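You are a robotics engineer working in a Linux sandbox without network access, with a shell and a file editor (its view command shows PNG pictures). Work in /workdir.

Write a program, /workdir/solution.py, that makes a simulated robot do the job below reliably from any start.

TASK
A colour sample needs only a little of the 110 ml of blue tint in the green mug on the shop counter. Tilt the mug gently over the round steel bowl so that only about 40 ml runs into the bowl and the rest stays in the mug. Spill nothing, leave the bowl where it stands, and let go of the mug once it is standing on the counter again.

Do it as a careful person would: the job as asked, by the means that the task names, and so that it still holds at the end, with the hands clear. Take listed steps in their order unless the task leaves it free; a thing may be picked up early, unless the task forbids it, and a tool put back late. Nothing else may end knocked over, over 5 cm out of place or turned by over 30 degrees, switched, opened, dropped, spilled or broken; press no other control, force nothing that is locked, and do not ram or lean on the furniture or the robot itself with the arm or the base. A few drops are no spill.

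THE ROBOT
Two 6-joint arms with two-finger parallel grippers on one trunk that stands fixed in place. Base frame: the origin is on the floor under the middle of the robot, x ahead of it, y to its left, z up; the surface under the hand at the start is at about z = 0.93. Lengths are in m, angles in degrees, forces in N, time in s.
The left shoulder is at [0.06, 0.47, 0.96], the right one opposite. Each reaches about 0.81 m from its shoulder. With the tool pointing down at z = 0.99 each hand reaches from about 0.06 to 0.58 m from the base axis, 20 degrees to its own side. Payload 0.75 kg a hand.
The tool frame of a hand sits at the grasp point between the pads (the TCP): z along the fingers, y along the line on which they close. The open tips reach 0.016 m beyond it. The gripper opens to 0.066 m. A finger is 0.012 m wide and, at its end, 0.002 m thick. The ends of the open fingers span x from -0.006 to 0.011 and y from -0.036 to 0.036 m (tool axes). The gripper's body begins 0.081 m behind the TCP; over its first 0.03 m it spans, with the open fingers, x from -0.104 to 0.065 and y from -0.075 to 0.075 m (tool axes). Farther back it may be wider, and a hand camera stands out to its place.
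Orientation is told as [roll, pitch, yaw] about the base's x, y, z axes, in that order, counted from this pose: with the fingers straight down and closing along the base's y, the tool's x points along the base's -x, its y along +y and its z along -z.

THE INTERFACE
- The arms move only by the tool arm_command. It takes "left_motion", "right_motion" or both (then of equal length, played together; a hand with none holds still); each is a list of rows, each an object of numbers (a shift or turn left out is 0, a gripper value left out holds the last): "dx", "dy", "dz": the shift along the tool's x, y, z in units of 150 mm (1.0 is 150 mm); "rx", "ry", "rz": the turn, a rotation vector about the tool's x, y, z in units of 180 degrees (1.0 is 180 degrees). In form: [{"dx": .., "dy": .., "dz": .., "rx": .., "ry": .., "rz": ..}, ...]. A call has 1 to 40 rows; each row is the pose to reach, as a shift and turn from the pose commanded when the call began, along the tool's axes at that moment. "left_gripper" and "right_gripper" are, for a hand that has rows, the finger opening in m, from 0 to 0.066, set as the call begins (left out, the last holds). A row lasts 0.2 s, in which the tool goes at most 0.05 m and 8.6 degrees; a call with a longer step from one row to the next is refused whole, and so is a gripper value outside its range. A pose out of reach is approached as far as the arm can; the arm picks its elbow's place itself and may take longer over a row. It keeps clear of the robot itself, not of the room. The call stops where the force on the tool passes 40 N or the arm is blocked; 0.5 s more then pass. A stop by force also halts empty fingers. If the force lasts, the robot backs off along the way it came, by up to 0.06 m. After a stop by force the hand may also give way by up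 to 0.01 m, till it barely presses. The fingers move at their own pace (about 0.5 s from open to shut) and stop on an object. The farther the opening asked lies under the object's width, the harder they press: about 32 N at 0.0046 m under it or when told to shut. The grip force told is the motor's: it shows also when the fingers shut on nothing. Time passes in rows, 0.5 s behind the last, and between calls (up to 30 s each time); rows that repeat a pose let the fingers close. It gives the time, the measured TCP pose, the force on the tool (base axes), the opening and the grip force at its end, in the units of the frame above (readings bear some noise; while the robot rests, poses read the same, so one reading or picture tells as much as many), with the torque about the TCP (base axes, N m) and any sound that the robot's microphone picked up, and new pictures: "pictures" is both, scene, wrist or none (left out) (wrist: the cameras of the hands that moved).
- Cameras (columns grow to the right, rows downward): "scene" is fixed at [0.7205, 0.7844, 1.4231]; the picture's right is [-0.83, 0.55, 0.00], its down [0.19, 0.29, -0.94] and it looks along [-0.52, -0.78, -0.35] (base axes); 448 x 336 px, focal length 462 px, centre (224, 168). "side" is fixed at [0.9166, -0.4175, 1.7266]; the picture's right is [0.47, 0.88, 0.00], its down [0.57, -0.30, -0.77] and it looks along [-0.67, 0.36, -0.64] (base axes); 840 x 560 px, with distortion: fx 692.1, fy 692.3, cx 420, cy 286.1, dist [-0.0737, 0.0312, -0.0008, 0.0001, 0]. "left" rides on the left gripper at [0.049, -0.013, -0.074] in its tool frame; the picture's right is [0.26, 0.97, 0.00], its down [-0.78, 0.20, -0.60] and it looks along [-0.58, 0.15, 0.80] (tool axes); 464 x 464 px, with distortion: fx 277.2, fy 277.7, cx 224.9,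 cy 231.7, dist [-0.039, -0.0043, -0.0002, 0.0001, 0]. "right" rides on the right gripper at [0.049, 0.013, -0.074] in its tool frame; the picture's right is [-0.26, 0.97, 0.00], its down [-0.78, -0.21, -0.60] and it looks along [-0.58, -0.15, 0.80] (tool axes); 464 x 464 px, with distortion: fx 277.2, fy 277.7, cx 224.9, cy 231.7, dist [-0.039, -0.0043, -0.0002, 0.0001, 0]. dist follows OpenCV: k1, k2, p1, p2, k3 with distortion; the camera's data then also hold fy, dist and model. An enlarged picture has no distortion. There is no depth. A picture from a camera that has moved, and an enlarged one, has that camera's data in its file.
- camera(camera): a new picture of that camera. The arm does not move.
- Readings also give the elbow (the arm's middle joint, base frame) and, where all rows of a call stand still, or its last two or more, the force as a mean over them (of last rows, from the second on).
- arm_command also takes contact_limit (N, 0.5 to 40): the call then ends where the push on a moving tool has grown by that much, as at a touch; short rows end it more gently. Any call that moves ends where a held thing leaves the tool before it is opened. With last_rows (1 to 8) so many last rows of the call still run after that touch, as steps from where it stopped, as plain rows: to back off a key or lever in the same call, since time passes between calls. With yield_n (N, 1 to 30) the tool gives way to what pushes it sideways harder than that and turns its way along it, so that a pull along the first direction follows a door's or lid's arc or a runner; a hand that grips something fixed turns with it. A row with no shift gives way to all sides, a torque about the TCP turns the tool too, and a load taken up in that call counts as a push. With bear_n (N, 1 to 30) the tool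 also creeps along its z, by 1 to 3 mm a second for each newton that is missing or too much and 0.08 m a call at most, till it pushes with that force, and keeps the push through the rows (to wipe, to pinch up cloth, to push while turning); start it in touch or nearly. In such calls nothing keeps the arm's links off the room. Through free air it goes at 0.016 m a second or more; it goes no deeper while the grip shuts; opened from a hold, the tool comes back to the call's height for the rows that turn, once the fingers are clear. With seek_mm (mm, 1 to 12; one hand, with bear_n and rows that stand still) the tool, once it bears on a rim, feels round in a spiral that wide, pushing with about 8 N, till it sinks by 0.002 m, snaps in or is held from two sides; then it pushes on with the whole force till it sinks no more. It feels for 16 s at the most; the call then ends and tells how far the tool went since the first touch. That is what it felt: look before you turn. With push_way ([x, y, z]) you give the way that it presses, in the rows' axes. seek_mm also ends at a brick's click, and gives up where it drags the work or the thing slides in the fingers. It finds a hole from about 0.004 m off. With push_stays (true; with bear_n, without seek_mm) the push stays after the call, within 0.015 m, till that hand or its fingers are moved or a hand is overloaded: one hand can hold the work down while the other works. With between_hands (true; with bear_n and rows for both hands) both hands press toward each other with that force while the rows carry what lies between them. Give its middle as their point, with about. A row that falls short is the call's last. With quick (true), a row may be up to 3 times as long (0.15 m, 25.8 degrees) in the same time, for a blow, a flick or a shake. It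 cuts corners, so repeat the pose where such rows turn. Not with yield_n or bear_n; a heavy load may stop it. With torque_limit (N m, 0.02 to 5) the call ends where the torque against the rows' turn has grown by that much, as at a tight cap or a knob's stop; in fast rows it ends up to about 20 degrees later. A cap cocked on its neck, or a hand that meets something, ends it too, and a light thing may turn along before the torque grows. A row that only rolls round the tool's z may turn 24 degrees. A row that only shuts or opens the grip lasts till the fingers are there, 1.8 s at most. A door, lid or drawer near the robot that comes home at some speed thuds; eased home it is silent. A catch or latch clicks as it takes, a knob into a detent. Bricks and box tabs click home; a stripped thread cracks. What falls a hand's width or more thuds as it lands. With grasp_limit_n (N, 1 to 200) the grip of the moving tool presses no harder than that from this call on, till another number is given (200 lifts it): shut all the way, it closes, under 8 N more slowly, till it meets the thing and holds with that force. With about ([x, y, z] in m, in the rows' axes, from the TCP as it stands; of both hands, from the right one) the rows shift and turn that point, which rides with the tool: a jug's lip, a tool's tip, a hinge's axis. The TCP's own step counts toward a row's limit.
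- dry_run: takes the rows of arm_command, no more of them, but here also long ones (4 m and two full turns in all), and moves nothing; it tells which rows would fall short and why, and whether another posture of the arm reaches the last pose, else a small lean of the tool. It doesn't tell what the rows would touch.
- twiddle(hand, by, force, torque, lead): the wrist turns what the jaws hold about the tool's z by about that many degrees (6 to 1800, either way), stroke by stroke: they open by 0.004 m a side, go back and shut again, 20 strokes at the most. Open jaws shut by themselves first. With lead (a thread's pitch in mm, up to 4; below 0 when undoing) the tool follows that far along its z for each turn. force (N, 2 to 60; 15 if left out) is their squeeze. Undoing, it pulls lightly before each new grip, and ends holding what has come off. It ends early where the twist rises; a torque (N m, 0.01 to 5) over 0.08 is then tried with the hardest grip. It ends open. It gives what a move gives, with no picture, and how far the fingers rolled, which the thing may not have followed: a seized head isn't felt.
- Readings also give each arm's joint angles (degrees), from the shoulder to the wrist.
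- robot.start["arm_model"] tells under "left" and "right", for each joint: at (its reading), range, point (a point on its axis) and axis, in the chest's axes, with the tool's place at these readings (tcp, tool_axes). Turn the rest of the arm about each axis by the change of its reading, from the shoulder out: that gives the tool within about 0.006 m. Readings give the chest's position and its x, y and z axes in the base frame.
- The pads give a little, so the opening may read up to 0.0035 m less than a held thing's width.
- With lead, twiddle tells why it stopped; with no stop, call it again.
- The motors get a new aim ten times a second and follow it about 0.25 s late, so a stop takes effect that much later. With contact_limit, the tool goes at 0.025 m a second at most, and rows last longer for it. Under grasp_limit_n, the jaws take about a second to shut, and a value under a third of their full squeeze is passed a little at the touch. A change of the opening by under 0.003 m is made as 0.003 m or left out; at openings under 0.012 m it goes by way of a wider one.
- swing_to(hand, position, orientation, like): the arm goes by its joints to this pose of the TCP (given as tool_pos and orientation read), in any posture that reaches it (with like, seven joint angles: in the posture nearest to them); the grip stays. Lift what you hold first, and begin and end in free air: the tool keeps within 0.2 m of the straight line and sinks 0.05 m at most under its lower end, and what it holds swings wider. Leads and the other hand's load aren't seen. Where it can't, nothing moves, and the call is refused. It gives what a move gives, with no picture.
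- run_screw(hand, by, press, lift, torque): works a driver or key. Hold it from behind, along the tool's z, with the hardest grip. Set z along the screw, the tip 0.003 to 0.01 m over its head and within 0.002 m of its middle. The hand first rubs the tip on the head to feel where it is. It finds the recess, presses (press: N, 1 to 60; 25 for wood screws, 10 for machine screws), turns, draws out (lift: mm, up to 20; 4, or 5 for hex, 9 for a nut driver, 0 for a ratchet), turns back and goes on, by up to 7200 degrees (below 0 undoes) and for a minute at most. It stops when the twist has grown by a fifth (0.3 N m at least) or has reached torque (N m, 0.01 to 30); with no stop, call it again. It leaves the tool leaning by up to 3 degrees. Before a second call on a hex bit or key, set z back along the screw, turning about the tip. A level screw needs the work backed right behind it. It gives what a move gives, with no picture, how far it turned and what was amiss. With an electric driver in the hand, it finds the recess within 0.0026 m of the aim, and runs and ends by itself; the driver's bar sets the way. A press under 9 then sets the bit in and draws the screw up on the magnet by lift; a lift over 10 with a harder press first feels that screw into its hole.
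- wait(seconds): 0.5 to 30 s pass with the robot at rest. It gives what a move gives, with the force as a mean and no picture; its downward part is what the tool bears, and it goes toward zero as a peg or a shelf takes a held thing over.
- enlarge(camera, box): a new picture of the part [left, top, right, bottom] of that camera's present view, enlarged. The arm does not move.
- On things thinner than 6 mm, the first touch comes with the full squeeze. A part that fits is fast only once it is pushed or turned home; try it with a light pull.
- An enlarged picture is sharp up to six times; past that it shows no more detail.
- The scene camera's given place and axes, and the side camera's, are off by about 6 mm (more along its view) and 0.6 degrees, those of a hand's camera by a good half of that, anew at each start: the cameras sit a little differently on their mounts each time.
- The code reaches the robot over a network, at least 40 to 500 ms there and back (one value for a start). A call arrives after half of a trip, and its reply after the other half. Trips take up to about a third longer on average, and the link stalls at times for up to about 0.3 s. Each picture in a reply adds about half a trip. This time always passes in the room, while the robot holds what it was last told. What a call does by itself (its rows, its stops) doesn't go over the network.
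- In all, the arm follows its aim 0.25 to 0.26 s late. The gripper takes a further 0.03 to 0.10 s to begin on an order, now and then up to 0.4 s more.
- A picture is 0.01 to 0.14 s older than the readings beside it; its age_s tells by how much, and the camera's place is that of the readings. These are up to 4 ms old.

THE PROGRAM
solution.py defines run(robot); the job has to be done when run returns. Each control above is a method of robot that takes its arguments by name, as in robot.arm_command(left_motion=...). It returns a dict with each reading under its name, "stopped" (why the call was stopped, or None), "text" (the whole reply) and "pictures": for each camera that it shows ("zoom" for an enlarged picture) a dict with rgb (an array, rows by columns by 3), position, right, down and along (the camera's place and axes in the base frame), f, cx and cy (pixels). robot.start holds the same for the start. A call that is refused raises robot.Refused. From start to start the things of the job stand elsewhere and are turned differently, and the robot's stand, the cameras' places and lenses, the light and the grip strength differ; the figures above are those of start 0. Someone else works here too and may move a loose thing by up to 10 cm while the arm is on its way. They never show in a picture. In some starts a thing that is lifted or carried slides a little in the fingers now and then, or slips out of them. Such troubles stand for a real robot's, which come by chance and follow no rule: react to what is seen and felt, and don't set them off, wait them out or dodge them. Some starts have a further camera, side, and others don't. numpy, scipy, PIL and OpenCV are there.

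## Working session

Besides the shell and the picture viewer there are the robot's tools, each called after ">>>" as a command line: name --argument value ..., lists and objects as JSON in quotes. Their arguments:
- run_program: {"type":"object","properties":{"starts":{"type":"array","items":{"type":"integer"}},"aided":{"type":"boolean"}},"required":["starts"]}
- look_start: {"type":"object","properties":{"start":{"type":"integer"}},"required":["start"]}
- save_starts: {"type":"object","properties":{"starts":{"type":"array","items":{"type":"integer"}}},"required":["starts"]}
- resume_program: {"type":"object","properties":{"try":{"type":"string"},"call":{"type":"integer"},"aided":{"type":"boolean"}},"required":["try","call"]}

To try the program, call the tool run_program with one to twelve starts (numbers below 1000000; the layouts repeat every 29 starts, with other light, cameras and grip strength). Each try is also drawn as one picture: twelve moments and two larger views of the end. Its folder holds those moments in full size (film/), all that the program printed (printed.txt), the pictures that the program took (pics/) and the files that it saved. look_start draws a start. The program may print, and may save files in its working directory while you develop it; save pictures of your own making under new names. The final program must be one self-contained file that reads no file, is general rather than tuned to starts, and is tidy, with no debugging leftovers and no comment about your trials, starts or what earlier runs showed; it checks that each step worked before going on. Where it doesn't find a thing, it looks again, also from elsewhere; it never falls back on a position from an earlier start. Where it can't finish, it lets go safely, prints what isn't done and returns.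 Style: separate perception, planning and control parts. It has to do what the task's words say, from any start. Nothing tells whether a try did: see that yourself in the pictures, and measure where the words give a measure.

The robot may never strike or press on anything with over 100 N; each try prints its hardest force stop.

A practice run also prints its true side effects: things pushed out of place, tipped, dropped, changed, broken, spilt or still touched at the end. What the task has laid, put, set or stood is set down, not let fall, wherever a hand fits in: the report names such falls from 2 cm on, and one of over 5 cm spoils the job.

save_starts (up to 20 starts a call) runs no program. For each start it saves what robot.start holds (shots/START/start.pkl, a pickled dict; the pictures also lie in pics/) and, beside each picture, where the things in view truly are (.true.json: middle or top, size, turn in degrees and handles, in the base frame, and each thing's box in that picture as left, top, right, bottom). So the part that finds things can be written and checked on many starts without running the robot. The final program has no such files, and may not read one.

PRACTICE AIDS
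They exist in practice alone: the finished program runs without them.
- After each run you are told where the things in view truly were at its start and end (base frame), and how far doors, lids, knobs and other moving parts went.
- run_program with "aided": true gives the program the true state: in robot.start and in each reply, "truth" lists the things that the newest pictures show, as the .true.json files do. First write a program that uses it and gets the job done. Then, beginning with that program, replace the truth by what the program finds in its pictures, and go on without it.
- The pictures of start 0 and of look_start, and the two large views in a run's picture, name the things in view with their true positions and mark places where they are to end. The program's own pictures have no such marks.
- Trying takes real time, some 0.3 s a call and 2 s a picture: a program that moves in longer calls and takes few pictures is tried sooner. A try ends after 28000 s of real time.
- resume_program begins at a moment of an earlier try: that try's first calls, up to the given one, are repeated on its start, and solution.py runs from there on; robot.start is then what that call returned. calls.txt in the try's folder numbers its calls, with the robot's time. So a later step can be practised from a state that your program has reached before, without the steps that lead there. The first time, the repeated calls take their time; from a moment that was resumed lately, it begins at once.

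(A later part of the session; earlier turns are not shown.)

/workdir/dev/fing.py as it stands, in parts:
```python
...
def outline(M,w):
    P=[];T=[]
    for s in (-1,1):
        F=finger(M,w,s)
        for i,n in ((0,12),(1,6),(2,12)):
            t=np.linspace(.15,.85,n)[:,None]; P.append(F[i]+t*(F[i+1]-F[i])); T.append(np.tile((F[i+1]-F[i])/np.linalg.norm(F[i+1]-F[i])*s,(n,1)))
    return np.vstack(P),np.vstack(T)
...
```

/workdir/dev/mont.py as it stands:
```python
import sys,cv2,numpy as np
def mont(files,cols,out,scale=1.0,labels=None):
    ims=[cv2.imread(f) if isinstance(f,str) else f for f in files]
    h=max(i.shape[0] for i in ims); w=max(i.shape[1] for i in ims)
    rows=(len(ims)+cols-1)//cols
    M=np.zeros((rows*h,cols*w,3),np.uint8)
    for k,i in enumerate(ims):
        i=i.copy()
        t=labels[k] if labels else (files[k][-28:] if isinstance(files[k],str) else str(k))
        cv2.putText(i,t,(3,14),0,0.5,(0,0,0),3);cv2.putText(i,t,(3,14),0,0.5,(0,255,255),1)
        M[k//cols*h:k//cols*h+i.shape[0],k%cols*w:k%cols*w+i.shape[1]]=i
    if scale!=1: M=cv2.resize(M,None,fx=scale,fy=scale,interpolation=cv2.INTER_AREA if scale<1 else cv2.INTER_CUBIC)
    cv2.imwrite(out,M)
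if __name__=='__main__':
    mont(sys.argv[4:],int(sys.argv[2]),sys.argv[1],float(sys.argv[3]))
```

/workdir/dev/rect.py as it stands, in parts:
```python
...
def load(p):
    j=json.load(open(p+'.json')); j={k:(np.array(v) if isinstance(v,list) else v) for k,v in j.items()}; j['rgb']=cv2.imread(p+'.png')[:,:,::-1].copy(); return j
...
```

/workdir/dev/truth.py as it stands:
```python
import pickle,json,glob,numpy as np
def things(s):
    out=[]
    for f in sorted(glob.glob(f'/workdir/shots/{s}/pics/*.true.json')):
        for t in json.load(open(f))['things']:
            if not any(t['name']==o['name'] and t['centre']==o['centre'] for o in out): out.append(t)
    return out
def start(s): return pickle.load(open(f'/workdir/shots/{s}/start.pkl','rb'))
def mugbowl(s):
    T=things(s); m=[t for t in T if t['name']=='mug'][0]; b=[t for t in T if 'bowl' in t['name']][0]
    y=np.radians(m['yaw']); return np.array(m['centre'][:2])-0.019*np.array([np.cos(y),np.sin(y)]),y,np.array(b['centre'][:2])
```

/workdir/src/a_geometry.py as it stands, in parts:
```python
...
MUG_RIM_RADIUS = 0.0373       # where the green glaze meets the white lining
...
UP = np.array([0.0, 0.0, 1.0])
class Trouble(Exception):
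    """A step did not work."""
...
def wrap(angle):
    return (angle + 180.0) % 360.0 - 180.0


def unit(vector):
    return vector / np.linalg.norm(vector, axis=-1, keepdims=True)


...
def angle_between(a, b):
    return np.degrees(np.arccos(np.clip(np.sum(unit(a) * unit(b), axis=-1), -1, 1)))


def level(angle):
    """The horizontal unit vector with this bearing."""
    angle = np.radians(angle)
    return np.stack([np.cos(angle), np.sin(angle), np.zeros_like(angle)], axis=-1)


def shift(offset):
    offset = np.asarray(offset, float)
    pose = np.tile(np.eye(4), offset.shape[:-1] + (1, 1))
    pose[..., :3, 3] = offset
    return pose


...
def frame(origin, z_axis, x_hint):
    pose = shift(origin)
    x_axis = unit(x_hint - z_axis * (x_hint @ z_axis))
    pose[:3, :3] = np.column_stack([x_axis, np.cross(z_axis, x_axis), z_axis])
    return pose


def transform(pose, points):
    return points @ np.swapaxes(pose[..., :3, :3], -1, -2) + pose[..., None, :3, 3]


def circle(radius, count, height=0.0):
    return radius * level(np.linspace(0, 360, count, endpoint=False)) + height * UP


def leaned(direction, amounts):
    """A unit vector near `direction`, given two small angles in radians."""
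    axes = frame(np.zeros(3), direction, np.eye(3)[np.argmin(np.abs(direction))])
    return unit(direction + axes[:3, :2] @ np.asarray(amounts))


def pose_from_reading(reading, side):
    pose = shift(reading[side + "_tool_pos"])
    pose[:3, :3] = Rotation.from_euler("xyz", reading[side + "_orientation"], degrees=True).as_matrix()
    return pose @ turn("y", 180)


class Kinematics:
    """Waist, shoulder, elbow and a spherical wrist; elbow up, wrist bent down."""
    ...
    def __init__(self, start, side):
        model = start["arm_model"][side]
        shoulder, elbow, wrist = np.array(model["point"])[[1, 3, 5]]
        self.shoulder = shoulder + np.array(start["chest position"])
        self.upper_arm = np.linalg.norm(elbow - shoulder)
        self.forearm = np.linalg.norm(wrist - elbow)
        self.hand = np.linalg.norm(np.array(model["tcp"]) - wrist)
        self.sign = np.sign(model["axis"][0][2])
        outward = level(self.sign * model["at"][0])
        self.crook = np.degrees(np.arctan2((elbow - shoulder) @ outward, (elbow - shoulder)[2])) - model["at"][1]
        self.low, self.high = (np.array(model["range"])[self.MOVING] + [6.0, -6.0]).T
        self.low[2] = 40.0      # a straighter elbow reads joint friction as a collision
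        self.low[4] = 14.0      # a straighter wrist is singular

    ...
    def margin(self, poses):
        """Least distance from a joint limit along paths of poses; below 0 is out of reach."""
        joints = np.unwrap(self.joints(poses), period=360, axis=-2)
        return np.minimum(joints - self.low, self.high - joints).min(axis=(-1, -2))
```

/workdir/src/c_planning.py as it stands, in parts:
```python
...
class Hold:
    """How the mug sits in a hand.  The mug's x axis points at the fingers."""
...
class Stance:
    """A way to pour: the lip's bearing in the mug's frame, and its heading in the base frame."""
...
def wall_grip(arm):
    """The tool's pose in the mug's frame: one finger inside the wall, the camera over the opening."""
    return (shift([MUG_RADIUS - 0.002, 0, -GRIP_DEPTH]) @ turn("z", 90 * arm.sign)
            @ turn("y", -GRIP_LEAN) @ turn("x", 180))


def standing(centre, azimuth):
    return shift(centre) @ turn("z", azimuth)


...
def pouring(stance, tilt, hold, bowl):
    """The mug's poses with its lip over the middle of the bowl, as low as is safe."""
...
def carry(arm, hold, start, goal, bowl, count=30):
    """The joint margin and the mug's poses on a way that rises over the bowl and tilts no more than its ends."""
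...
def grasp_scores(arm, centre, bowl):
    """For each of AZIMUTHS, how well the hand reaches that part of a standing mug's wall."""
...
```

```bash
cd /workdir && cat > src/b_perception.py <<'E'


# --------------------------------------------------------------------------
# Perception
# --------------------------------------------------------------------------

# Corners of a finger's outline in the tool frame, y counted from its pad.
FINGER_OUTLINE = np.array([[0.0131, 0.0149, -0.010], [0.0092, -0.0003, 0.0158],
                           [-0.0008, -0.0006, 0.0151], [-0.0173, 0.004, -0.030]])


class View:
    """A picture with its camera."""

    def __init__(self, picture):
        self.rgb = np.asarray(picture["rgb"], np.float32)
        self.size = np.array(self.rgb.shape[1::-1])
        self.pose = frame(picture["position"], unit(np.array(picture["along"])), np.array(picture["right"]))
        self.focal = np.array([picture["f"], picture.get("fy") or picture["f"]])
        self.centre = np.array([picture["cx"], picture["cy"]])
        self.lens = np.zeros(5) if picture.get("dist") is None else np.array(picture["dist"])

    @property
    def position(self):
        return self.pose[:3, 3]

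    def distort(self, ideal):
        x, y = ideal[..., 0], ideal[..., 1]
        k1, k2, p1, p2, k3 = self.lens
        r2 = np.minimum(x * x + y * y, 2.0)
        gain = 1 + r2 * (k1 + r2 * (k2 + r2 * k3))
        return np.stack([x * gain + 2 * p1 * x * y + p2 * (r2 + 2 * x * x),
                         y * gain + 2 * p2 * x * y + p1 * (r2 + 2 * y * y)], axis=-1)

    def project(self, points):
        local = (points - self.position) @ self.pose[:3, :3]
        return self.distort(local[..., :2] / np.maximum(local[..., 2:], 1e-3)) * self.focal + self.centre

    def rays(self, pixels):
        ideal = seen = (pixels - self.centre) / self.focal
        for _ in range(6):
            ideal = ideal + seen - self.distort(ideal)
        return unit(np.concatenate([ideal, np.ones_like(ideal[..., :1])], axis=-1) @ self.pose[:3, :3].T)

    def on_plane(self, rays, point, normal):
        return self.position + rays * ((point - self.position) @ normal / (rays @ normal))[..., None]

    def scale(self, point):
        """Pixels per metre at that point."""
        return self.focal[0] / max((point - self.position) @ self.pose[:3, 2], 1e-3)

    def shows(self, pixels):
        return np.all((pixels > 2) & (pixels < self.size - 3), axis=-1)


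def sample(image, pixels):
    grid = pixels.reshape(len(pixels), -1, 2).astype(np.float32) - 0.5
    values = cv2.remap(image, grid[..., 0], grid[..., 1], cv2.INTER_LINEAR, borderMode=cv2.BORDER_REPLICATE)
    return values.reshape(pixels.shape[:-1] + image.shape[2:])


def gradients(image, blur):
    smooth = cv2.GaussianBlur(image, (0, 0), blur)
    return cv2.Sobel(smooth, cv2.CV_32F, 1, 0) / 8, cv2.Sobel(smooth, cv2.CV_32F, 0, 1) / 8


def outward_normals(loop):
    """Of a closed curve of pixels that runs along the first axis."""
    along = np.roll(loop, -1, axis=0) - np.roll(loop, 1, axis=0)
    normals = unit(along[..., ::-1] * [1, -1] + 1e-9)
    return normals * np.sign(np.sum((loop - loop.mean(axis=0)) * normals, axis=(0, -1)))[..., None]


def find_edges(view, image, pixels, normals, reach, blur=1.0, order=1):
    """Along each normal, the steepest rise (order 1) or the sharpest ridge (order 2), and its strength."""
    steps = np.arange(-reach - 4 * blur, reach + 4 * blur + 0.01, 0.5)
    profiles = sample(image, pixels[:, None] + steps[:, None] * normals[:, None])
    response = gaussian_filter1d(profiles, 2 * blur, axis=1, order=order) * (2 if order == 1 else -4)
    best = np.where(np.abs(steps) <= reach, response, -np.inf).argmax(axis=1)
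    before, peak, after = (response[np.arange(len(best)), best + k] for k in (-1, 0, 1))
    between = np.clip(0.25 * (before - after) / np.minimum(before - 2 * peak + after, -1e-9), -0.5, 0.5)
    found = pixels + (steps[best] + between)[:, None] * normals
    return found, peak * ((peak >= before) & (peak >= after) & view.shows(found))


def camera_offset(view, tool, opening):
    """How far a hand camera truly is from its given place, in its own axes, told by the fingers' outline."""
    points, ahead = [], []
    for side in (-1, 1):
        corners = (FINGER_OUTLINE + [0, opening / 2, 0]) * [1, side, 1]
        for first, second, count in zip(corners, corners[1:], (10, 5, 10)):
            points.append(first + np.linspace(0.15, 0.85, count)[:, None] * (second - first))
            ahead.append(points[-1] + 0.01 * (second - first))
    points, ahead = transform(tool, np.vstack(points)), transform(tool, np.vstack(ahead))
    along = unit(view.project(ahead) - view.project(points))[:, None]
    best, fit = np.zeros(3), 0.0
    for step, count, blur in ((0.001, 9, 2.0), (0.0003, 5, 1.0)):
        offsets = best + np.mgrid[(slice(-count, count + 1),) * 3].reshape(3, -1).T * step * [1, 1, 1.8]
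        pixels = view.project(points - (offsets @ view.pose[:3, :3].T)[:, None])
        dx, dy = (sample(slope, pixels) for slope in gradients(np.log(view.rgb + 20), blur))
        across = np.abs(dx * along[..., 1] - dy * along[..., 0]).max(axis=-1)
        lengthwise = np.abs(dx * along[..., 0] + dy * along[..., 1]).max(axis=-1)
        edge = np.maximum(across - 2 * lengthwise, 0)
        scores = (edge / (edge + 0.04)).mean(axis=1)
        best, fit = offsets[scores.argmax()], scores.max()
    return best if fit > 0.4 else None


@dataclass
class Rim:
    centre: np.ndarray
    axis: np.ndarray
    support: float = 0.0      # the share of the circle that was seen

    def moved(self, pose):
        return replace(self, centre=transform(pose, self.centre)[0], axis=pose[:3, :3] @ self.axis)

    def ring(self, radius, count, depth=0.0):
        across = np.eye(3)[np.argmin(np.abs(self.axis))]
        return transform(frame(self.centre, self.axis, across), circle(radius, count, -depth))


def greenness(view):
    red, green, blue = np.moveaxis(view.rgb, -1, 0)
    return (green - (red + blue) / 2) / (cv2.GaussianBlur(green, (0, 0), 3) + 25)


def mug_edges(view, pixels, normals, reach):
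    """Points where the white lining meets the green glaze."""
    found, strength = find_edges(view, greenness(view), pixels, normals, reach)
    lining = sample(view.rgb, found - 2.5 * normals)
    return found[(strength > 0.025) & (lining.min(axis=1) > 0.62 * lining.max(axis=1)) & (lining.max(axis=1) > 40)]


def fit_rim(view, guess, radius, edges, reach, sway):
    """Fit a circle to the picture; it may lie `reach` from the guess, and lean by about `sway` degrees."""
    count = 200
    reaches = np.geomspace(max(reach * view.scale(guess.centre), 6), 2.5, 4)
    state, rim = np.zeros(5), guess

    def build(values):
        return Rim(guess.centre + values[:3], leaned(guess.axis, values[3:]))

    def misfit(values, rays, stiffness):
        trial = build(values)
        off = np.linalg.norm(view.on_plane(rays, trial.centre, trial.axis) - trial.centre, axis=1) - radius
        return off * slant * view.scale(trial.centre), np.degrees(values[3:]) * stiffness

    for search in reaches:
        pixels = view.project(rim.ring(radius, count))
        rays = view.rays(edges(view, pixels, outward_normals(pixels), search))
        if len(rays) < 20:
            return replace(guess, support=0.0)
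        radial = unit(view.on_plane(rays, rim.centre, rim.axis) - rim.centre)
        slant = np.abs(rays @ rim.axis) / np.hypot(rays @ rim.axis, np.sum(rays * radial, axis=1))
        spread = max(search / 8, 0.35)

        def residuals(values):
            off, lean = misfit(values, rays, 2 * spread / sway)
            return np.concatenate([np.sign(off) * spread * np.sqrt(np.log1p((off / spread) ** 2)), lean])

        state = least_squares(residuals, state, x_scale=[0.001] * 3 + [0.02] * 2, method="lm").x
        rim = build(state)
    return replace(rim, support=np.sum(np.abs(misfit(state, rays, 0)[0]) < 0.9) / count)


def fit_mug(view, guess, reach=0.012, sway=3.0):
    return fit_rim(view, guess, MUG_RIM_RADIUS, mug_edges, reach, sway)
E
cat > src/d_control.py <<'E'


# --------------------------------------------------------------------------
# Control
# --------------------------------------------------------------------------

JOINT_FRICTION = np.array([0.2, 0.6, 0.35, 0.25, 0.25, 0.25])    # degrees by which each joint sticks
BRISK, STEADY, GENTLE = (0.03, 6.0), (0.014, 3.5), (0.006, 1.0)  # metres and degrees a row
WIDE_OPEN, WALL_OPENING = 0.066, 0.04


def straight(start, goal, count=12):
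    share = np.linspace(0, 1, count)[:, None]
    spin = Rotation.from_matrix(goal[:3, :3] @ start[:3, :3].T).as_rotvec()
    poses = shift((1 - share) * start[:3, 3] + share * goal[:3, 3])
    poses[:, :3, :3] = Rotation.from_rotvec(share * spin).as_matrix() @ start[:3, :3]
    return poses


def resample(path, knots, at):
    return np.column_stack([np.interp(at, knots, column) for column in path.T])


class Hand:
    """An arm with its gripper and camera.  Its aim leads the wanted pose by the soft joints' sag and friction."""

    def __init__(self, robot, side):
        self.robot, self.side = robot, side
        self.arm = Kinematics(robot.start, side)
        self.reading = robot.start
        self.aim = self.joints
        self.drift = np.zeros(6)
        self.camera = View(robot.start["pictures"][side])
        self.mount = np.linalg.inv(self.pose) @ self.camera.pose
        self.mount_error = None

    @property
    def pose(self):
        return pose_from_reading(self.reading, self.side)

    @property
    def joints(self):
        return self.arm.joints(self.pose)

    @property
    def opening(self):
        return self.reading[self.side + "_width"]

    def play(self, aims, opening=None):
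        steps = np.linalg.inv(self.arm.pose(self.aim)) @ self.arm.pose(aims)
        rows = np.hstack([steps[:, :3, 3] / 0.15, Rotation.from_matrix(steps[:, :3, :3]).as_rotvec() / np.pi])
        order = {self.side + "_motion": [dict(zip(("dx", "dy", "dz", "rx", "ry", "rz"), row)) for row in rows.tolist()]}
        if opening is not None:
            order[self.side + "_gripper"] = opening
        self.reading = self.robot.arm_command(**order)
        self.aim = aims[-1]
        if self.reading["stopped"]:
            self.aim, self.drift = self.joints, np.zeros(6)
            raise Trouble(f"the {self.side} arm was stopped: {self.reading['stopped']}")

    def track(self, path, pace, opening=None, longest=16, unload=False):
        """Follow a path of joint angles in pieces, each with a soft start and end and a fresh measure of the sag."""
        poses = self.arm.pose(path)
        turns = Rotation.from_matrix(poses[:-1, :3, :3]).inv() * Rotation.from_matrix(poses[1:, :3, :3])
        rows = np.maximum(np.linalg.norm(np.diff(poses[:, :3, 3], axis=0), axis=1) / pace[0],
                          np.degrees(turns.magnitude()) / pace[1])
        knots = np.concatenate([[0], np.cumsum(rows + 1e-6)])
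        ends = np.linspace(0, knots[-1], int(knots[-1] / longest) + 2)
        for begin, end in zip(ends, ends[1:]):
            count = int(end - begin) + (12 if unload else 4)
            speed = np.minimum(np.minimum(np.arange(1, count + 1), np.arange(count, 0, -1)), 3)
            share = np.concatenate([[0], np.cumsum(speed) / speed.sum()])
            wanted = resample(path, knots, begin + share * (end - begin))
            wanted += (self.joints - wanted[0]) * (1 - share[:, None])
            sag = self.aim - self.joints - JOINT_FRICTION * self.drift
            aims = []
            for before, joints, done in zip(wanted, wanted[1:], share[1:]):
                self.drift = np.clip(self.drift + (joints - before) / 0.15, -1, 1)
                aims.append(joints + sag * (1 - done * unload) + JOINT_FRICTION * self.drift)
            self.play(np.array(aims), opening)

    def follow(self, poses, pace, **options):
        self.track(np.unwrap(self.arm.joints(poses), period=360, axis=0), pace, **options)

    def move(self, pose, pace=STEADY, **options):
        self.follow(straight(self.pose, pose), pace, **options)

    def swing(self, pose, **options):
        """Go through free air by the joints."""
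        self.track(np.linspace(self.joints, self.arm.joints(pose), 20), BRISK, longest=34, **options)

    def grip(self, opening):
        self.play(np.tile(self.aim, (5, 1)), opening)

    def corrected(self, picture):
        view = View(picture)
        if self.mount_error is not None:
            view.pose = view.pose @ shift(self.mount_error)
        return view

    def look(self):
        """The camera's whole picture.  The first one that shows the fingers well tells how the camera is mounted."""
        picture = self.robot.camera(camera=self.side)["pictures"][self.side]
        if self.mount_error is None:
            self.mount_error = camera_offset(View(picture), self.pose, self.opening)
        return self.corrected(picture)

    def look_closely(self, points):
        """An enlarged picture that shows these points, as far as they are in view."""
        self.camera.pose = self.pose @ self.mount
        if self.mount_error is not None:
            self.camera.pose = self.camera.pose @ shift(self.mount_error)
        pixels = self.camera.project(points)
        low = np.clip(pixels.min(axis=0), 0, self.camera.size - 40)
        high = np.clip(pixels.max(axis=0), low + 40, self.camera.size)
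        box = [int(value) for value in (*low, *high)]
        return self.corrected(self.robot.enlarge(camera=self.side, box=box)["pictures"]["zoom"])
E
cat > dev/e6.py <<'E'

import pickle
np.set_printoptions(precision=3, suppress=True, linewidth=170)
def lookout(arm):
    return arm.pose([-40*-1*1.0,-22,92,0,114,0]) if False else arm.pose([42,-22,92,0,114,0])
def run(robot):
    global GRIP_LEAN,GRIP_DEPTH
    log=[]; L,R=Hand(robot,'left'),Hand(robot,'right')
    T=robot.start['truth']; T=T['things'] if isinstance(T,dict) else T
    m=[t for t in T if t['name']=='mug'][0]; b=[t for t in T if 'bowl' in t['name']][0]
    c=np.r_[m['centre'][:2],1.025]-0.019*level(m['yaw']); bowl=np.r_[b['centre'][:2],1.0]; handle=m['yaw']
    key=min(CFG,key=lambda k:abs(CFG[k][0]-m['centre'][0])+abs(CFG[k][1]-m['centre'][1])); _,_,GRIP_LEAN,GRIP_DEPTH,opp,top,real=CFG[key]
    def rec(tag,h,v,rim=None):
        t=[t for t in robot.last_truth if t['name']=='mug']
        log.append(dict(tag=tag,rgb=v.rgb.astype(np.uint8),pose=v.pose,focal=v.focal,centre=v.centre,lens=v.lens,tool=h.pose,truth=t,rim=rim and (rim.centre,rim.axis),w=h.opening,side=h.side,t=h.reading['time_s'])); pickle.dump(log,open('log.pkl','wb'))
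        s=''
        if rim:
            M=frame(rim.centre,rim.axis,h.pose[:3,3]-rim.centre); G=np.linalg.inv(M)@h.pose
            s='sup %.2f tilt %.1f tcp %s toolz %s'%(rim.support,angle_between(rim.axis,UP),(G[:3,3]*1e3).round(1),np.degrees(np.arcsin(G[:2,2])).round(1))
        print(tag,s,'true',t and t[0]['tilt'],'w',h.opening,'F',round(np.linalg.norm(h.reading[h.side+'_ft_force'])),'q',h.joints.round())
    oc,oe=robot.camera,robot.enlarge
    class P:
        start=robot.start; arm_command=staticmethod(robot.arm_command)
        def camera(s,**k): r=oc(**k); robot.last_truth=r['truth']; return r
        def enlarge(s,**k): r=oe(**k); robot.last_truth=r['truth']; return r
    L.robot=R.robot=P()
    for h in (L,R):
        h.swing(lookout(h.arm)); rec('lookout',h,h.look()); print(h.mount_error)
        rec('lo_bowl',h,h.look_closely(Rim(bowl,UP).ring(0.11,12)))
    def see(tag,rim,reach=0.012,sway=3,pad=0.046):
        v=L.look_closely(rim.ring(pad,12)); r=fit_mug(v,rim,reach,sway); rec(tag,L,v,r); return r
    target=bowl
    if not real:
        target=np.r_[c[0]+.01,c[1]-.16,1.] if c[1]-bowl[1]>.3 else np.r_[c[0]-.03,c[1]+.16,1.]
    tilts=np.array([40.,55,68,min(top,84)]); G=wall_grip(L.arm); lip=opp
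    best=[]
    for sc,az in zip(grasp_scores(L.arm,c,bowl),AZIMUTHS):
        hold=Hold(G,wrap(handle-az))
        if sc<0 or abs(hold.handle)<HANDLE_GAP or abs(wrap(hold.handle-lip))<HANDLE_GAP: continue
        mg=L.arm.margin(pouring(Stance(lip,AZIMUTHS[:,None]),tilts,hold,target)@G)
        for k in np.argsort(-mg)[:3]:
            stn=Stance(lip,AZIMUTHS[k]); m2,_=carry(L.arm,hold,standing(c+LIFT*UP,az),pouring(stn,tilts[0],hold,target),target)
            best.append((min(sc,mg[k],m2),az,AZIMUTHS[k]))
    sc,az,eta=max(best); print('plan',sc,az,eta); stn=Stance(lip,eta)
    def inspect(tag,c):
        top_view=standing(c,az)@shift([-0.03,0,0.12])@G
        L.swing(top_view); r=see(tag+'top',Rim(c,UP),0.03,0.3,0.09)
        L.move(standing(r.centre,az)@shift([0.02,0,0.085])@G); r=see(tag+'obl',r,0.015,3,0.055)
        return r
    rim=inspect('pre',c)
    L.move(frame(rim.centre,rim.axis,level(az))@shift(HOVER*UP)@G,opening=WALL_OPENING); rim=see('hover',rim)
    for k in range(3):
        want=frame(rim.centre,rim.axis,level(az))@G
        if k and np.linalg.norm(want[:3,3]-L.pose[:3,3])<0.0025: break
        L.move(want,(0.01,2)); rim=see('down',rim)
    ground=rim
    L.grip(0.0); rim=see('shut',rim,0.012,6); inhand=rim.moved(np.linalg.inv(L.pose))
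    up=shift(LIFT*UP)@L.pose; L.move(up,GENTLE); L.move(up,GENTLE)
    def held(tag,reach=0.006,sway=4):
        nonlocal inhand
        r=see(tag,inhand.moved(L.pose),reach,sway)
        if r.support>.2: inhand=r.moved(np.linalg.inv(L.pose))
        M=frame(inhand.centre,inhand.axis,-inhand.centre); return Hold(np.linalg.inv(M),wrap(handle-az))
    hold=held('lift',0.012,8)
    home=frame(ground.centre,ground.axis,level(az))
    L.move(shift(LIFT*UP)@home@hold.tool,GENTLE); hold=held('level')
    mg,path=carry(L.arm,hold,L.pose@np.linalg.inv(hold.tool),pouring(stn,40.,hold,target),target); print('carry',mg)
    L.follow(path@hold.tool,STEADY,longest=10); L.move(path[-1]@hold.tool,GENTLE); hold=held('th40'); th0=40
    rec('monitor',R,R.look_closely(Rim(target+.04*UP,UP).ring(0.14,12)))
    for th in [50,56]+list(range(60,top+1,3 if top<90 else 6))+[top,top-4,56,40]:
        L.follow(pouring(stn,np.linspace(th0,th,8),hold,target)@hold.tool,(0.006,1.5 if th<58 else 0.6)); th0=th
        robot.wait(seconds=1.5); h2=held('th%d'%th)
        if th==top: rec('monitor',R,R.look_closely(Rim(target+.04*UP,UP).ring(0.14,12)))
    hold=h2
    mg,path=carry(L.arm,hold,L.pose@np.linalg.inv(hold.tool),shift(LIFT*UP)@home,target)
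    L.follow(path@hold.tool,STEADY,longest=10); L.move(path[-1]@hold.tool,GENTLE); hold=held('back')
    L.move(shift(0.008*UP)@home@hold.tool,GENTLE); L.move(shift(-0.003*UP)@home@hold.tool,GENTLE,unload=True); held('set')
    L.grip(WALL_OPENING); rim=see('open',inhand.moved(L.pose))
    L.move(shift(HOVER*UP)@L.pose,(0.01,2)); rim=see('hover2',rim); L.grip(WIDE_OPEN)
    inspect('post',rim.centre)
E
cd dev && python3 - <<'E'
from truth import *
cfg={6:(35,.021,165,72,False),10:(35,.021,135,78,False),14:(45,.021,150,102,False),15:(35,.025,150,75,True)}
out={}
for s,v in cfg.items():
    m=[t for t in things(s) if t['name']=='mug'][0]; out[s]=(m['centre'][0],m['centre'][1])+v
open('cfg.py','w').write('CFG=%r\n'%out)
E
cd .. && cat src/a_*.py src/b_*.py src/c_*.py src/d_*.py dev/cfg.py dev/e6.py > solution.py && cd dev && cat > t4.py <<'E'
import pickle,time
exec(open('../src/a_geometry.py').read()+open('../src/b_perception.py').read())
np.set_printoptions(precision=3, suppress=True, linewidth=170)
from truth import *
for st in (0,4,22):
    log=pickle.load(open(f'../runs/007_start{st}/log.pkl','rb')); m,y,b=mugbowl(st); rim=Rim(np.r_[m,1.025],UP)
    for tag,r in log[:4]:
        v=View(list(r['pictures'].values())[0]); t0=time.time()
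        if 'zoom' not in tag: o=camera_offset(v,pose_from_reading(r,'left'),r['left_width'])
        t1=time.time(); rim=fit_mug(v,rim,.03 if tag=='look' else .012,.3 if 'look' in tag else 3); print(tag,o*1e3,rim,v.pose[:3,2],round(t1-t0,2),round(time.time()-t1,2))
E
python3 t4.py
```

```text
look [-1.4  -1.    0.54] Rim(centre=array([0.395, 0.233, 1.022]), axis=array([ 0.003, -0.002,  1.   ]), support=np.float64(1.0)) [-0.169 -0.037 -0.985] 0.17 0.04
lookzoom [-1.4  -1.    0.54] Rim(centre=array([0.396, 0.233, 1.024]), axis=array([ 0.01 , -0.004,  1.   ]), support=np.float64(1.0)) [-0.169 -0.037 -0.985] 0.0 0.03
hover [-1.7  -1.4   2.52] Rim(centre=array([0.395, 0.23 , 1.02 ]), axis=array([ 0.017, -0.048,  0.999]), support=np.float64(0.745)) [-0.14  -0.042 -0.989] 0.11 0.03
down [-1.7  -1.6   2.88] Rim(centre=array([0.393, 0.227, 1.02 ]), axis=array([ 0.015, -0.048,  0.999]), support=np.float64(0.665)) [-0.147 -0.044 -0.988] 0.1 0.04
look [ 1.  -3.7  9. ] Rim(centre=array([0.389, 0.184, 1.036]), axis=array([-0.004, -0.   ,  1.   ]), support=np.float64(1.0)) [-0.161 -0.022 -0.987] 0.14 0.04
lookzoom [ 1.  -3.7  9. ] Rim(centre=array([0.389, 0.184, 1.038]), axis=array([-0.012,  0.   ,  1.   ]), support=np.float64(0.995)) [-0.161 -0.022 -0.987] 0.0 0.05
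hover [ 1.   -3.7  10.26] Rim(centre=array([0.387, 0.185, 1.035]), axis=array([-0.04 , -0.003,  0.999]), support=np.float64(0.755)) [-0.148 -0.034 -0.988] 0.11 0.04
down [ 1.   -3.7   9.18] Rim(centre=array([0.386, 0.184, 1.034]), axis=array([-0.033, -0.004,  0.999]), support=np.float64(0.595)) [-0.148 -0.033 -0.988] 0.11 0.03
look [-1.   -1.6  -0.18] Rim(centre=array([0.365, 0.173, 1.02 ]), axis=array([-0.003, -0.002,  1.   ]), support=np.float64(1.0)) [-0.164 -0.012 -0.986] 0.11 0.04
lookzoom [-1.   -1.6  -0.18] Rim(centre=array([0.366, 0.173, 1.023]), axis=array([-0.01 , -0.004,  1.   ]), support=np.float64(0.965)) [-0.165 -0.012 -0.986] 0.0 0.05
hover [-1.   -1.4   0.18] Rim(centre=array([0.363, 0.172, 1.02 ]), axis=array([-0.054, -0.04 ,  0.998]), support=np.float64(0.75)) [-0.145 -0.022 -0.989] 0.11 0.03
down [-1.3 -2.3  1.8] Rim(centre=array([0.359, 0.169, 1.019]), axis=array([-0.046, -0.036,  0.998]), support=np.float64(0.685)) [-0.147 -0.022 -0.989] 0.11 0.03
```

```bash
cd /workdir && sed -i 's/^    return arm.pose(\[-40.*/    return arm.pose([42,-22,92,0,114,-20])/' dev/e6.py && cat src/a_*.py src/b_*.py src/c_*.py src/d_*.py dev/cfg.py dev/e6.py > solution.py && grep -n "def lookout" -A2 solution.py
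```

```text
631:def lookout(arm):
632-    return arm.pose([42,-22,92,0,114,-20])
633-def run(robot):
```

>>> run_program --starts '[6]' --aided true

```text
start 6: the program ran to its end; ended at 151 s after 83 calls; force stops 0; side effects: spilled 12 ml or g; something was spilt; picture: runs/008_start6/film.png
truly, at the start (base frame, m): mug middle [0.367, 0.26, 0.977], turned -62.0 degrees; cleaner bowl middle [0.359, -0.036, 0.965], turned 85.0 degrees; coat button middle [0.56, -0.54, 0.937], turned 0.0 degrees; button blank middle [0.563, -0.41, 0.937], turned 0.0 degrees; coat button middle [0.56, -0.58, 0.937], turned 0.0 degrees; button blank middle [0.563, -0.35, 0.937], turned 0.0 degrees; coat button middle [0.56, -0.62, 0.937], turned 0.0 degrees; blank dish middle [0.585, -0.375, 0.941], turned 90.0 degrees; wool cone middle [0.575, 0.243, 0.99], turned 0.0 degrees; button dish middle [0.585, -0.6, 0.941], turned 90.0 degrees; leather disc middle [0.606, -0.41, 0.935], turned 0.0 degrees; coat button middle [0.61, -0.54, 0.937], turned 0.0 degrees; coat button middle [0.56, -0.66, 0.937], turned 0.0 degrees; coat button middle [0.61, -0.58, 0.937], turned 0.0 degrees; leather disc middle [0.606, -0.35, 0.935], turned 0.0 degrees; wool cone middle [0.575, 0.358, 0.99], turned 0.0 degrees
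truly, at the end (base frame, m): mug middle [0.37, 0.264, 0.977], turned -49.0 degrees; cleaner bowl middle [0.359, -0.036, 0.965], turned 85.0 degrees; wool cone middle [0.575, 0.358, 0.99], turned 0.0 degrees; wool cone middle [0.575, 0.243, 0.99], turned 0.0 degrees; ribbon reel middle [0.575, 0.503, 0.944], turned 0.0 degrees; ribbon meter crank middle [0.729, 0.385, 0.98], turned to -0.0 degrees (shut 0.0, open 360.0); ribbon reel middle [0.575, 0.618, 0.944], turned 0.0 degrees; button blank middle [0.563, -0.35, 0.937], turned 0.0 degrees; button blank middle [0.563, -0.41, 0.937], turned 0.0 degrees; brass eyelet middle [0.585, -0.028, 0.936], turned 0.0 degrees; ribbon meter turntable middle [0.805, 0.405, 0.996], turned to -0.0 degrees (shut 0.0, open 360.0); blank dish middle [0.585, -0.375, 0.941], turned 90.0 degrees; wool winder crank middle [0.735, 0.06, 0.985], turned to -0.0 degrees (shut 0.0, open 360.0); eyelet dish middle [0.585, -0.05, 0.941], turned 90.0 degrees; leather luggage tag middle [0.57, -0.195, 0.931], turned 90.0 degrees; leather disc middle [0.606, -0.35, 0.935], turned 0.0 degrees
truly, parts that move: ribbon meter crank turns from 0 (shut) to 360 (open) degrees: -0 at the start, -0 to -0 on the way, -0 at the end; ribbon meter turntable turns from 0 (shut) to 360 (open) degrees: -0 at the start, -0 to -0 on the way, -0 at the end; wool winder crank turns from 0 (shut) to 360 (open) degrees: -0 at the start, -0 to -0 on the way, -0 at the end; wool winder turntable turns from 0 (shut) to 360 (open) degrees: -0 at the start, -0 to -0 on the way, -0 at the end; eyelet press lever turns from 0 (shut) to 55 (open) degrees: -0 at the start, -0 to -0 on the way, -0 at the end
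6. -16. 118.  27.  50. 134.]
level sup 0.53 tilt 4.7 tcp [34.1  0.  -5.4] toolz [ -4.4 -33.6] true 3 w 0.0069 F 13 q [ 12. -16. 116.  33.  57. 124.]
carry 37.59901041967767
th40 sup 0.64 tilt 40.1 tcp [34.5 -0.  -4.1] toolz [ -4.3 -33.4] true 38 w 0.0069 F 16 q [33. 10. 77. 45. 61. 70.]
monitor  true 38 w 0.066 F 16 q [ 42. -22.  92.  -1. 114. -20.]
th50 sup 0.65 tilt 48.8 tcp [34.8 -0.  -4.9] toolz [ -3.8 -33.4] true 47 w 0.0069 F 22 q [33.  5. 89. 55. 50. 55.]
th56 sup 0.66 tilt 55.8 tcp [34.7  0.  -4.9] toolz [ -4.2 -33.3] true 54 w 0.0069 F 20 q [33.  1. 96. 63. 46. 43.]
th60 sup 0.61 tilt 59.3 tcp [34.7 -0.  -4.5] toolz [ -3.7 -33.4] true 57 w 0.0069 F 19 q [ 33.   0. 100.  70.  43.  34.]
th63 sup 0.59 tilt 62.4 tcp [34.6 -0.  -4.3] toolz [ -4.  -33.2] true 60 w 0.0069 F 20 q [ 32.  -1. 103.  76.  42.  27.]
th66 sup 0.57 tilt 65.4 tcp [34.5  0.  -4.4] toolz [ -3.7 -33.2] true 63 w 0.0069 F 18 q [ 32.  -2. 106.  83.  41.  19.]
th69 sup 0.57 tilt 68.2 tcp [34.8 -0.  -4.8] toolz [ -3.8 -33.2] true 66 w 0.0069 F 19 q [ 32.  -2. 109.  88.  41.  11.]
th72 sup 0.56 tilt 71.2 tcp [34.6  0.  -4.6] toolz [ -3.8 -33.1] true 69 w 0.0069 F 18 q [ 32.  -3. 112.  95.  42.   3.]
monitor  true 69 w 0.066 F 16 q [ 42. -22.  92.  -1. 114. -20.]
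th72 sup 0.56 tilt 71.5 tcp [34.3  0.  -4.3] toolz [ -4.  -32.9] true 69 w 0.0069 F 7 q [ 32.  -3. 112.  96.  41.   2.]
monitor  true 69 w 0.066 F 16 q [ 42. -22.  92.  -1. 114. -20.]
th68 sup 0.57 tilt 67.6 tcp [35.4 -0.  -4.1] toolz [ -4.7 -32.9] true 65 w 0.0069 F 16 q [ 32.  -3. 108.  88.  41.  13.]
th56 sup 0.67 tilt 54.9 tcp [33.8  0.  -4. ] toolz [ -4.3 -33. ] true 53 w 0.0069 F 19 q [33.  1. 96. 63. 46. 44.]
th40 sup 0.64 tilt 39.4 tcp [33.9  0.  -4.3] toolz [ -4.1 -33. ] true 38 w 0.0069 F 23 q [33.  9. 78. 45. 61. 70.]
back sup 0.53 tilt 4.7 tcp [34.3  0.  -4.1] toolz [ -4.6 -32.6] true 3 w 0.0069 F 4 q [ 13. -16. 115.  32.  57. 126.]
set sup 0.53 tilt 5.0 tcp [34.5 -0.  -4.4] toolz [ -4.4 -33.2] true 3 w 0.0069 F 14 q [ 12. -14. 120.  36.  52. 120.]
open sup 0.52 tilt 2.0 tcp [37.9  0.  -4. ] toolz [ -8.5 -34.8] true 0 w 0.0398 F 3 q [ 12. -14. 120.  36.  52. 120.]
hover2 sup 0.65 tilt 2.6 tcp [39.7 -0.  47. ] toolz [ -7.6 -33.4] true 0 w 0.0398 F 8 q [ 12. -15. 111.  31.  62. 128.]
posttop sup 1.00 tilt 0.3 tcp [ 8.   0.  98.6] toolz [  1.8 -34.6] true 0 w 0.0658 F 10 q [ 23. -20. 104.  17.  65. 150.]
postobl sup 0.64 tilt 2.3 tcp [54.  0. 67.] toolz [  2.5 -33.3] true 0 w 0.0658 F 6 q [ 14. -16. 107.  23.  61. 137.]
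```

```bash
cd /workdir && head -14 runs/008_start6/printed.txt; cat > dev/lg.py <<'E'
import pickle,time,sys
exec(open('/workdir/src/a_geometry.py').read()+open('/workdir/src/b_perception.py').read())
np.set_printoptions(precision=3, suppress=True, linewidth=190)
from mont import mont
def mkview(e):
    v=View.__new__(View); v.rgb=e['rgb'].astype(np.float32); v.size=np.array(v.rgb.shape[1::-1]); v.pose=e['pose']; v.focal=e['focal']; v.centre=e['centre']; v.lens=e['lens']; return v
def load(run): return pickle.load(open(f'/workdir/runs/{run}/log.pkl','rb'))
def draw(view,*ptss):
    im=view.rgb[:,:,::-1].astype(np.uint8).copy()
    for p,col in zip(ptss,((0,0,255),(255,0,255),(255,255,0))):
        for q in p: cv2.circle(im,(int(q[0]),int(q[1])),1,col,-1)
    return im
if __name__=='__main__':
    log=load(sys.argv[1]); idx=[int(a) for a in sys.argv[4:]] or range(len(log))
    mont([draw(mkview(log[i])) for i in idx],int(sys.argv[2]),'/workdir/dev/m1.png',float(sys.argv[3]),[f"{i} {log[i]['tag']}" for i in idx])
E
cd dev; python3 lg.py 008_start6 7 0.58
```

```text
lookout  true 0 w 0.066 F 16 q [ 42. -22.  92.   0. 114. -20.]
[-0.001 -0.    -0.   ]
lo_bowl  true 0 w 0.066 F 16 q [ 42. -22.  92.   0. 114. -20.]
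lookout  true 0 w 0.066 F 16 q [ 42. -22.  92.  -1. 114. -20.]
[0.003 0.001 0.007]
lo_bowl  true 0 w 0.066 F 16 q [ 42. -22.  92.  -1. 114. -20.]
plan 19.298776003552664 40.0 140.0
pretop sup 0.98 tilt 0.3 tcp [ 4.5  0.  93.5] toolz [ -9.3 -33.4] true 0 w 0.066 F 7 q [ 24. -20. 106.  17.  64. 150.]
preobl sup 0.64 tilt 2.3 tcp [53.9  0.  64.9] toolz [  2.3 -32.8] true 0 w 0.066 F 6 q [ 14. -15. 107.  23.  61. 138.]
hover sup 0.64 tilt 2.2 tcp [37.  0. 38.] toolz [  0.7 -34.7] true 0 w 0.04 F 14 q [ 16. -17. 115.  25.  54. 137.]
down sup 0.57 tilt 1.6 tcp [ 34.9  -0.  -15.9] toolz [  0.4 -35.8] true 0 w 0.04 F 8 q [ 16. -15. 123.  31.  44. 129.]
down sup 0.57 tilt 1.8 tcp [ 35.3  -0.  -17.1] toolz [  2.7 -35.7] true 0 w 0.0403 F 13 q [ 17. -15. 124.  30.  43. 130.]
down sup 0.58 tilt 4.6 tcp [ 35.5  -0.  -18.9] toolz [  3.  -32.6] true 3 w 0.0405 F 16 q [ 16. -15. 124.  30.  44. 130.]
shut sup 0.48 tilt 9.8 tcp [ 30.5  -0.  -21.9] toolz [  9.6 -27.3] true 8 w 0.0124 F 11 q [ 16. -15. 124.  29.  44. 130.]
```

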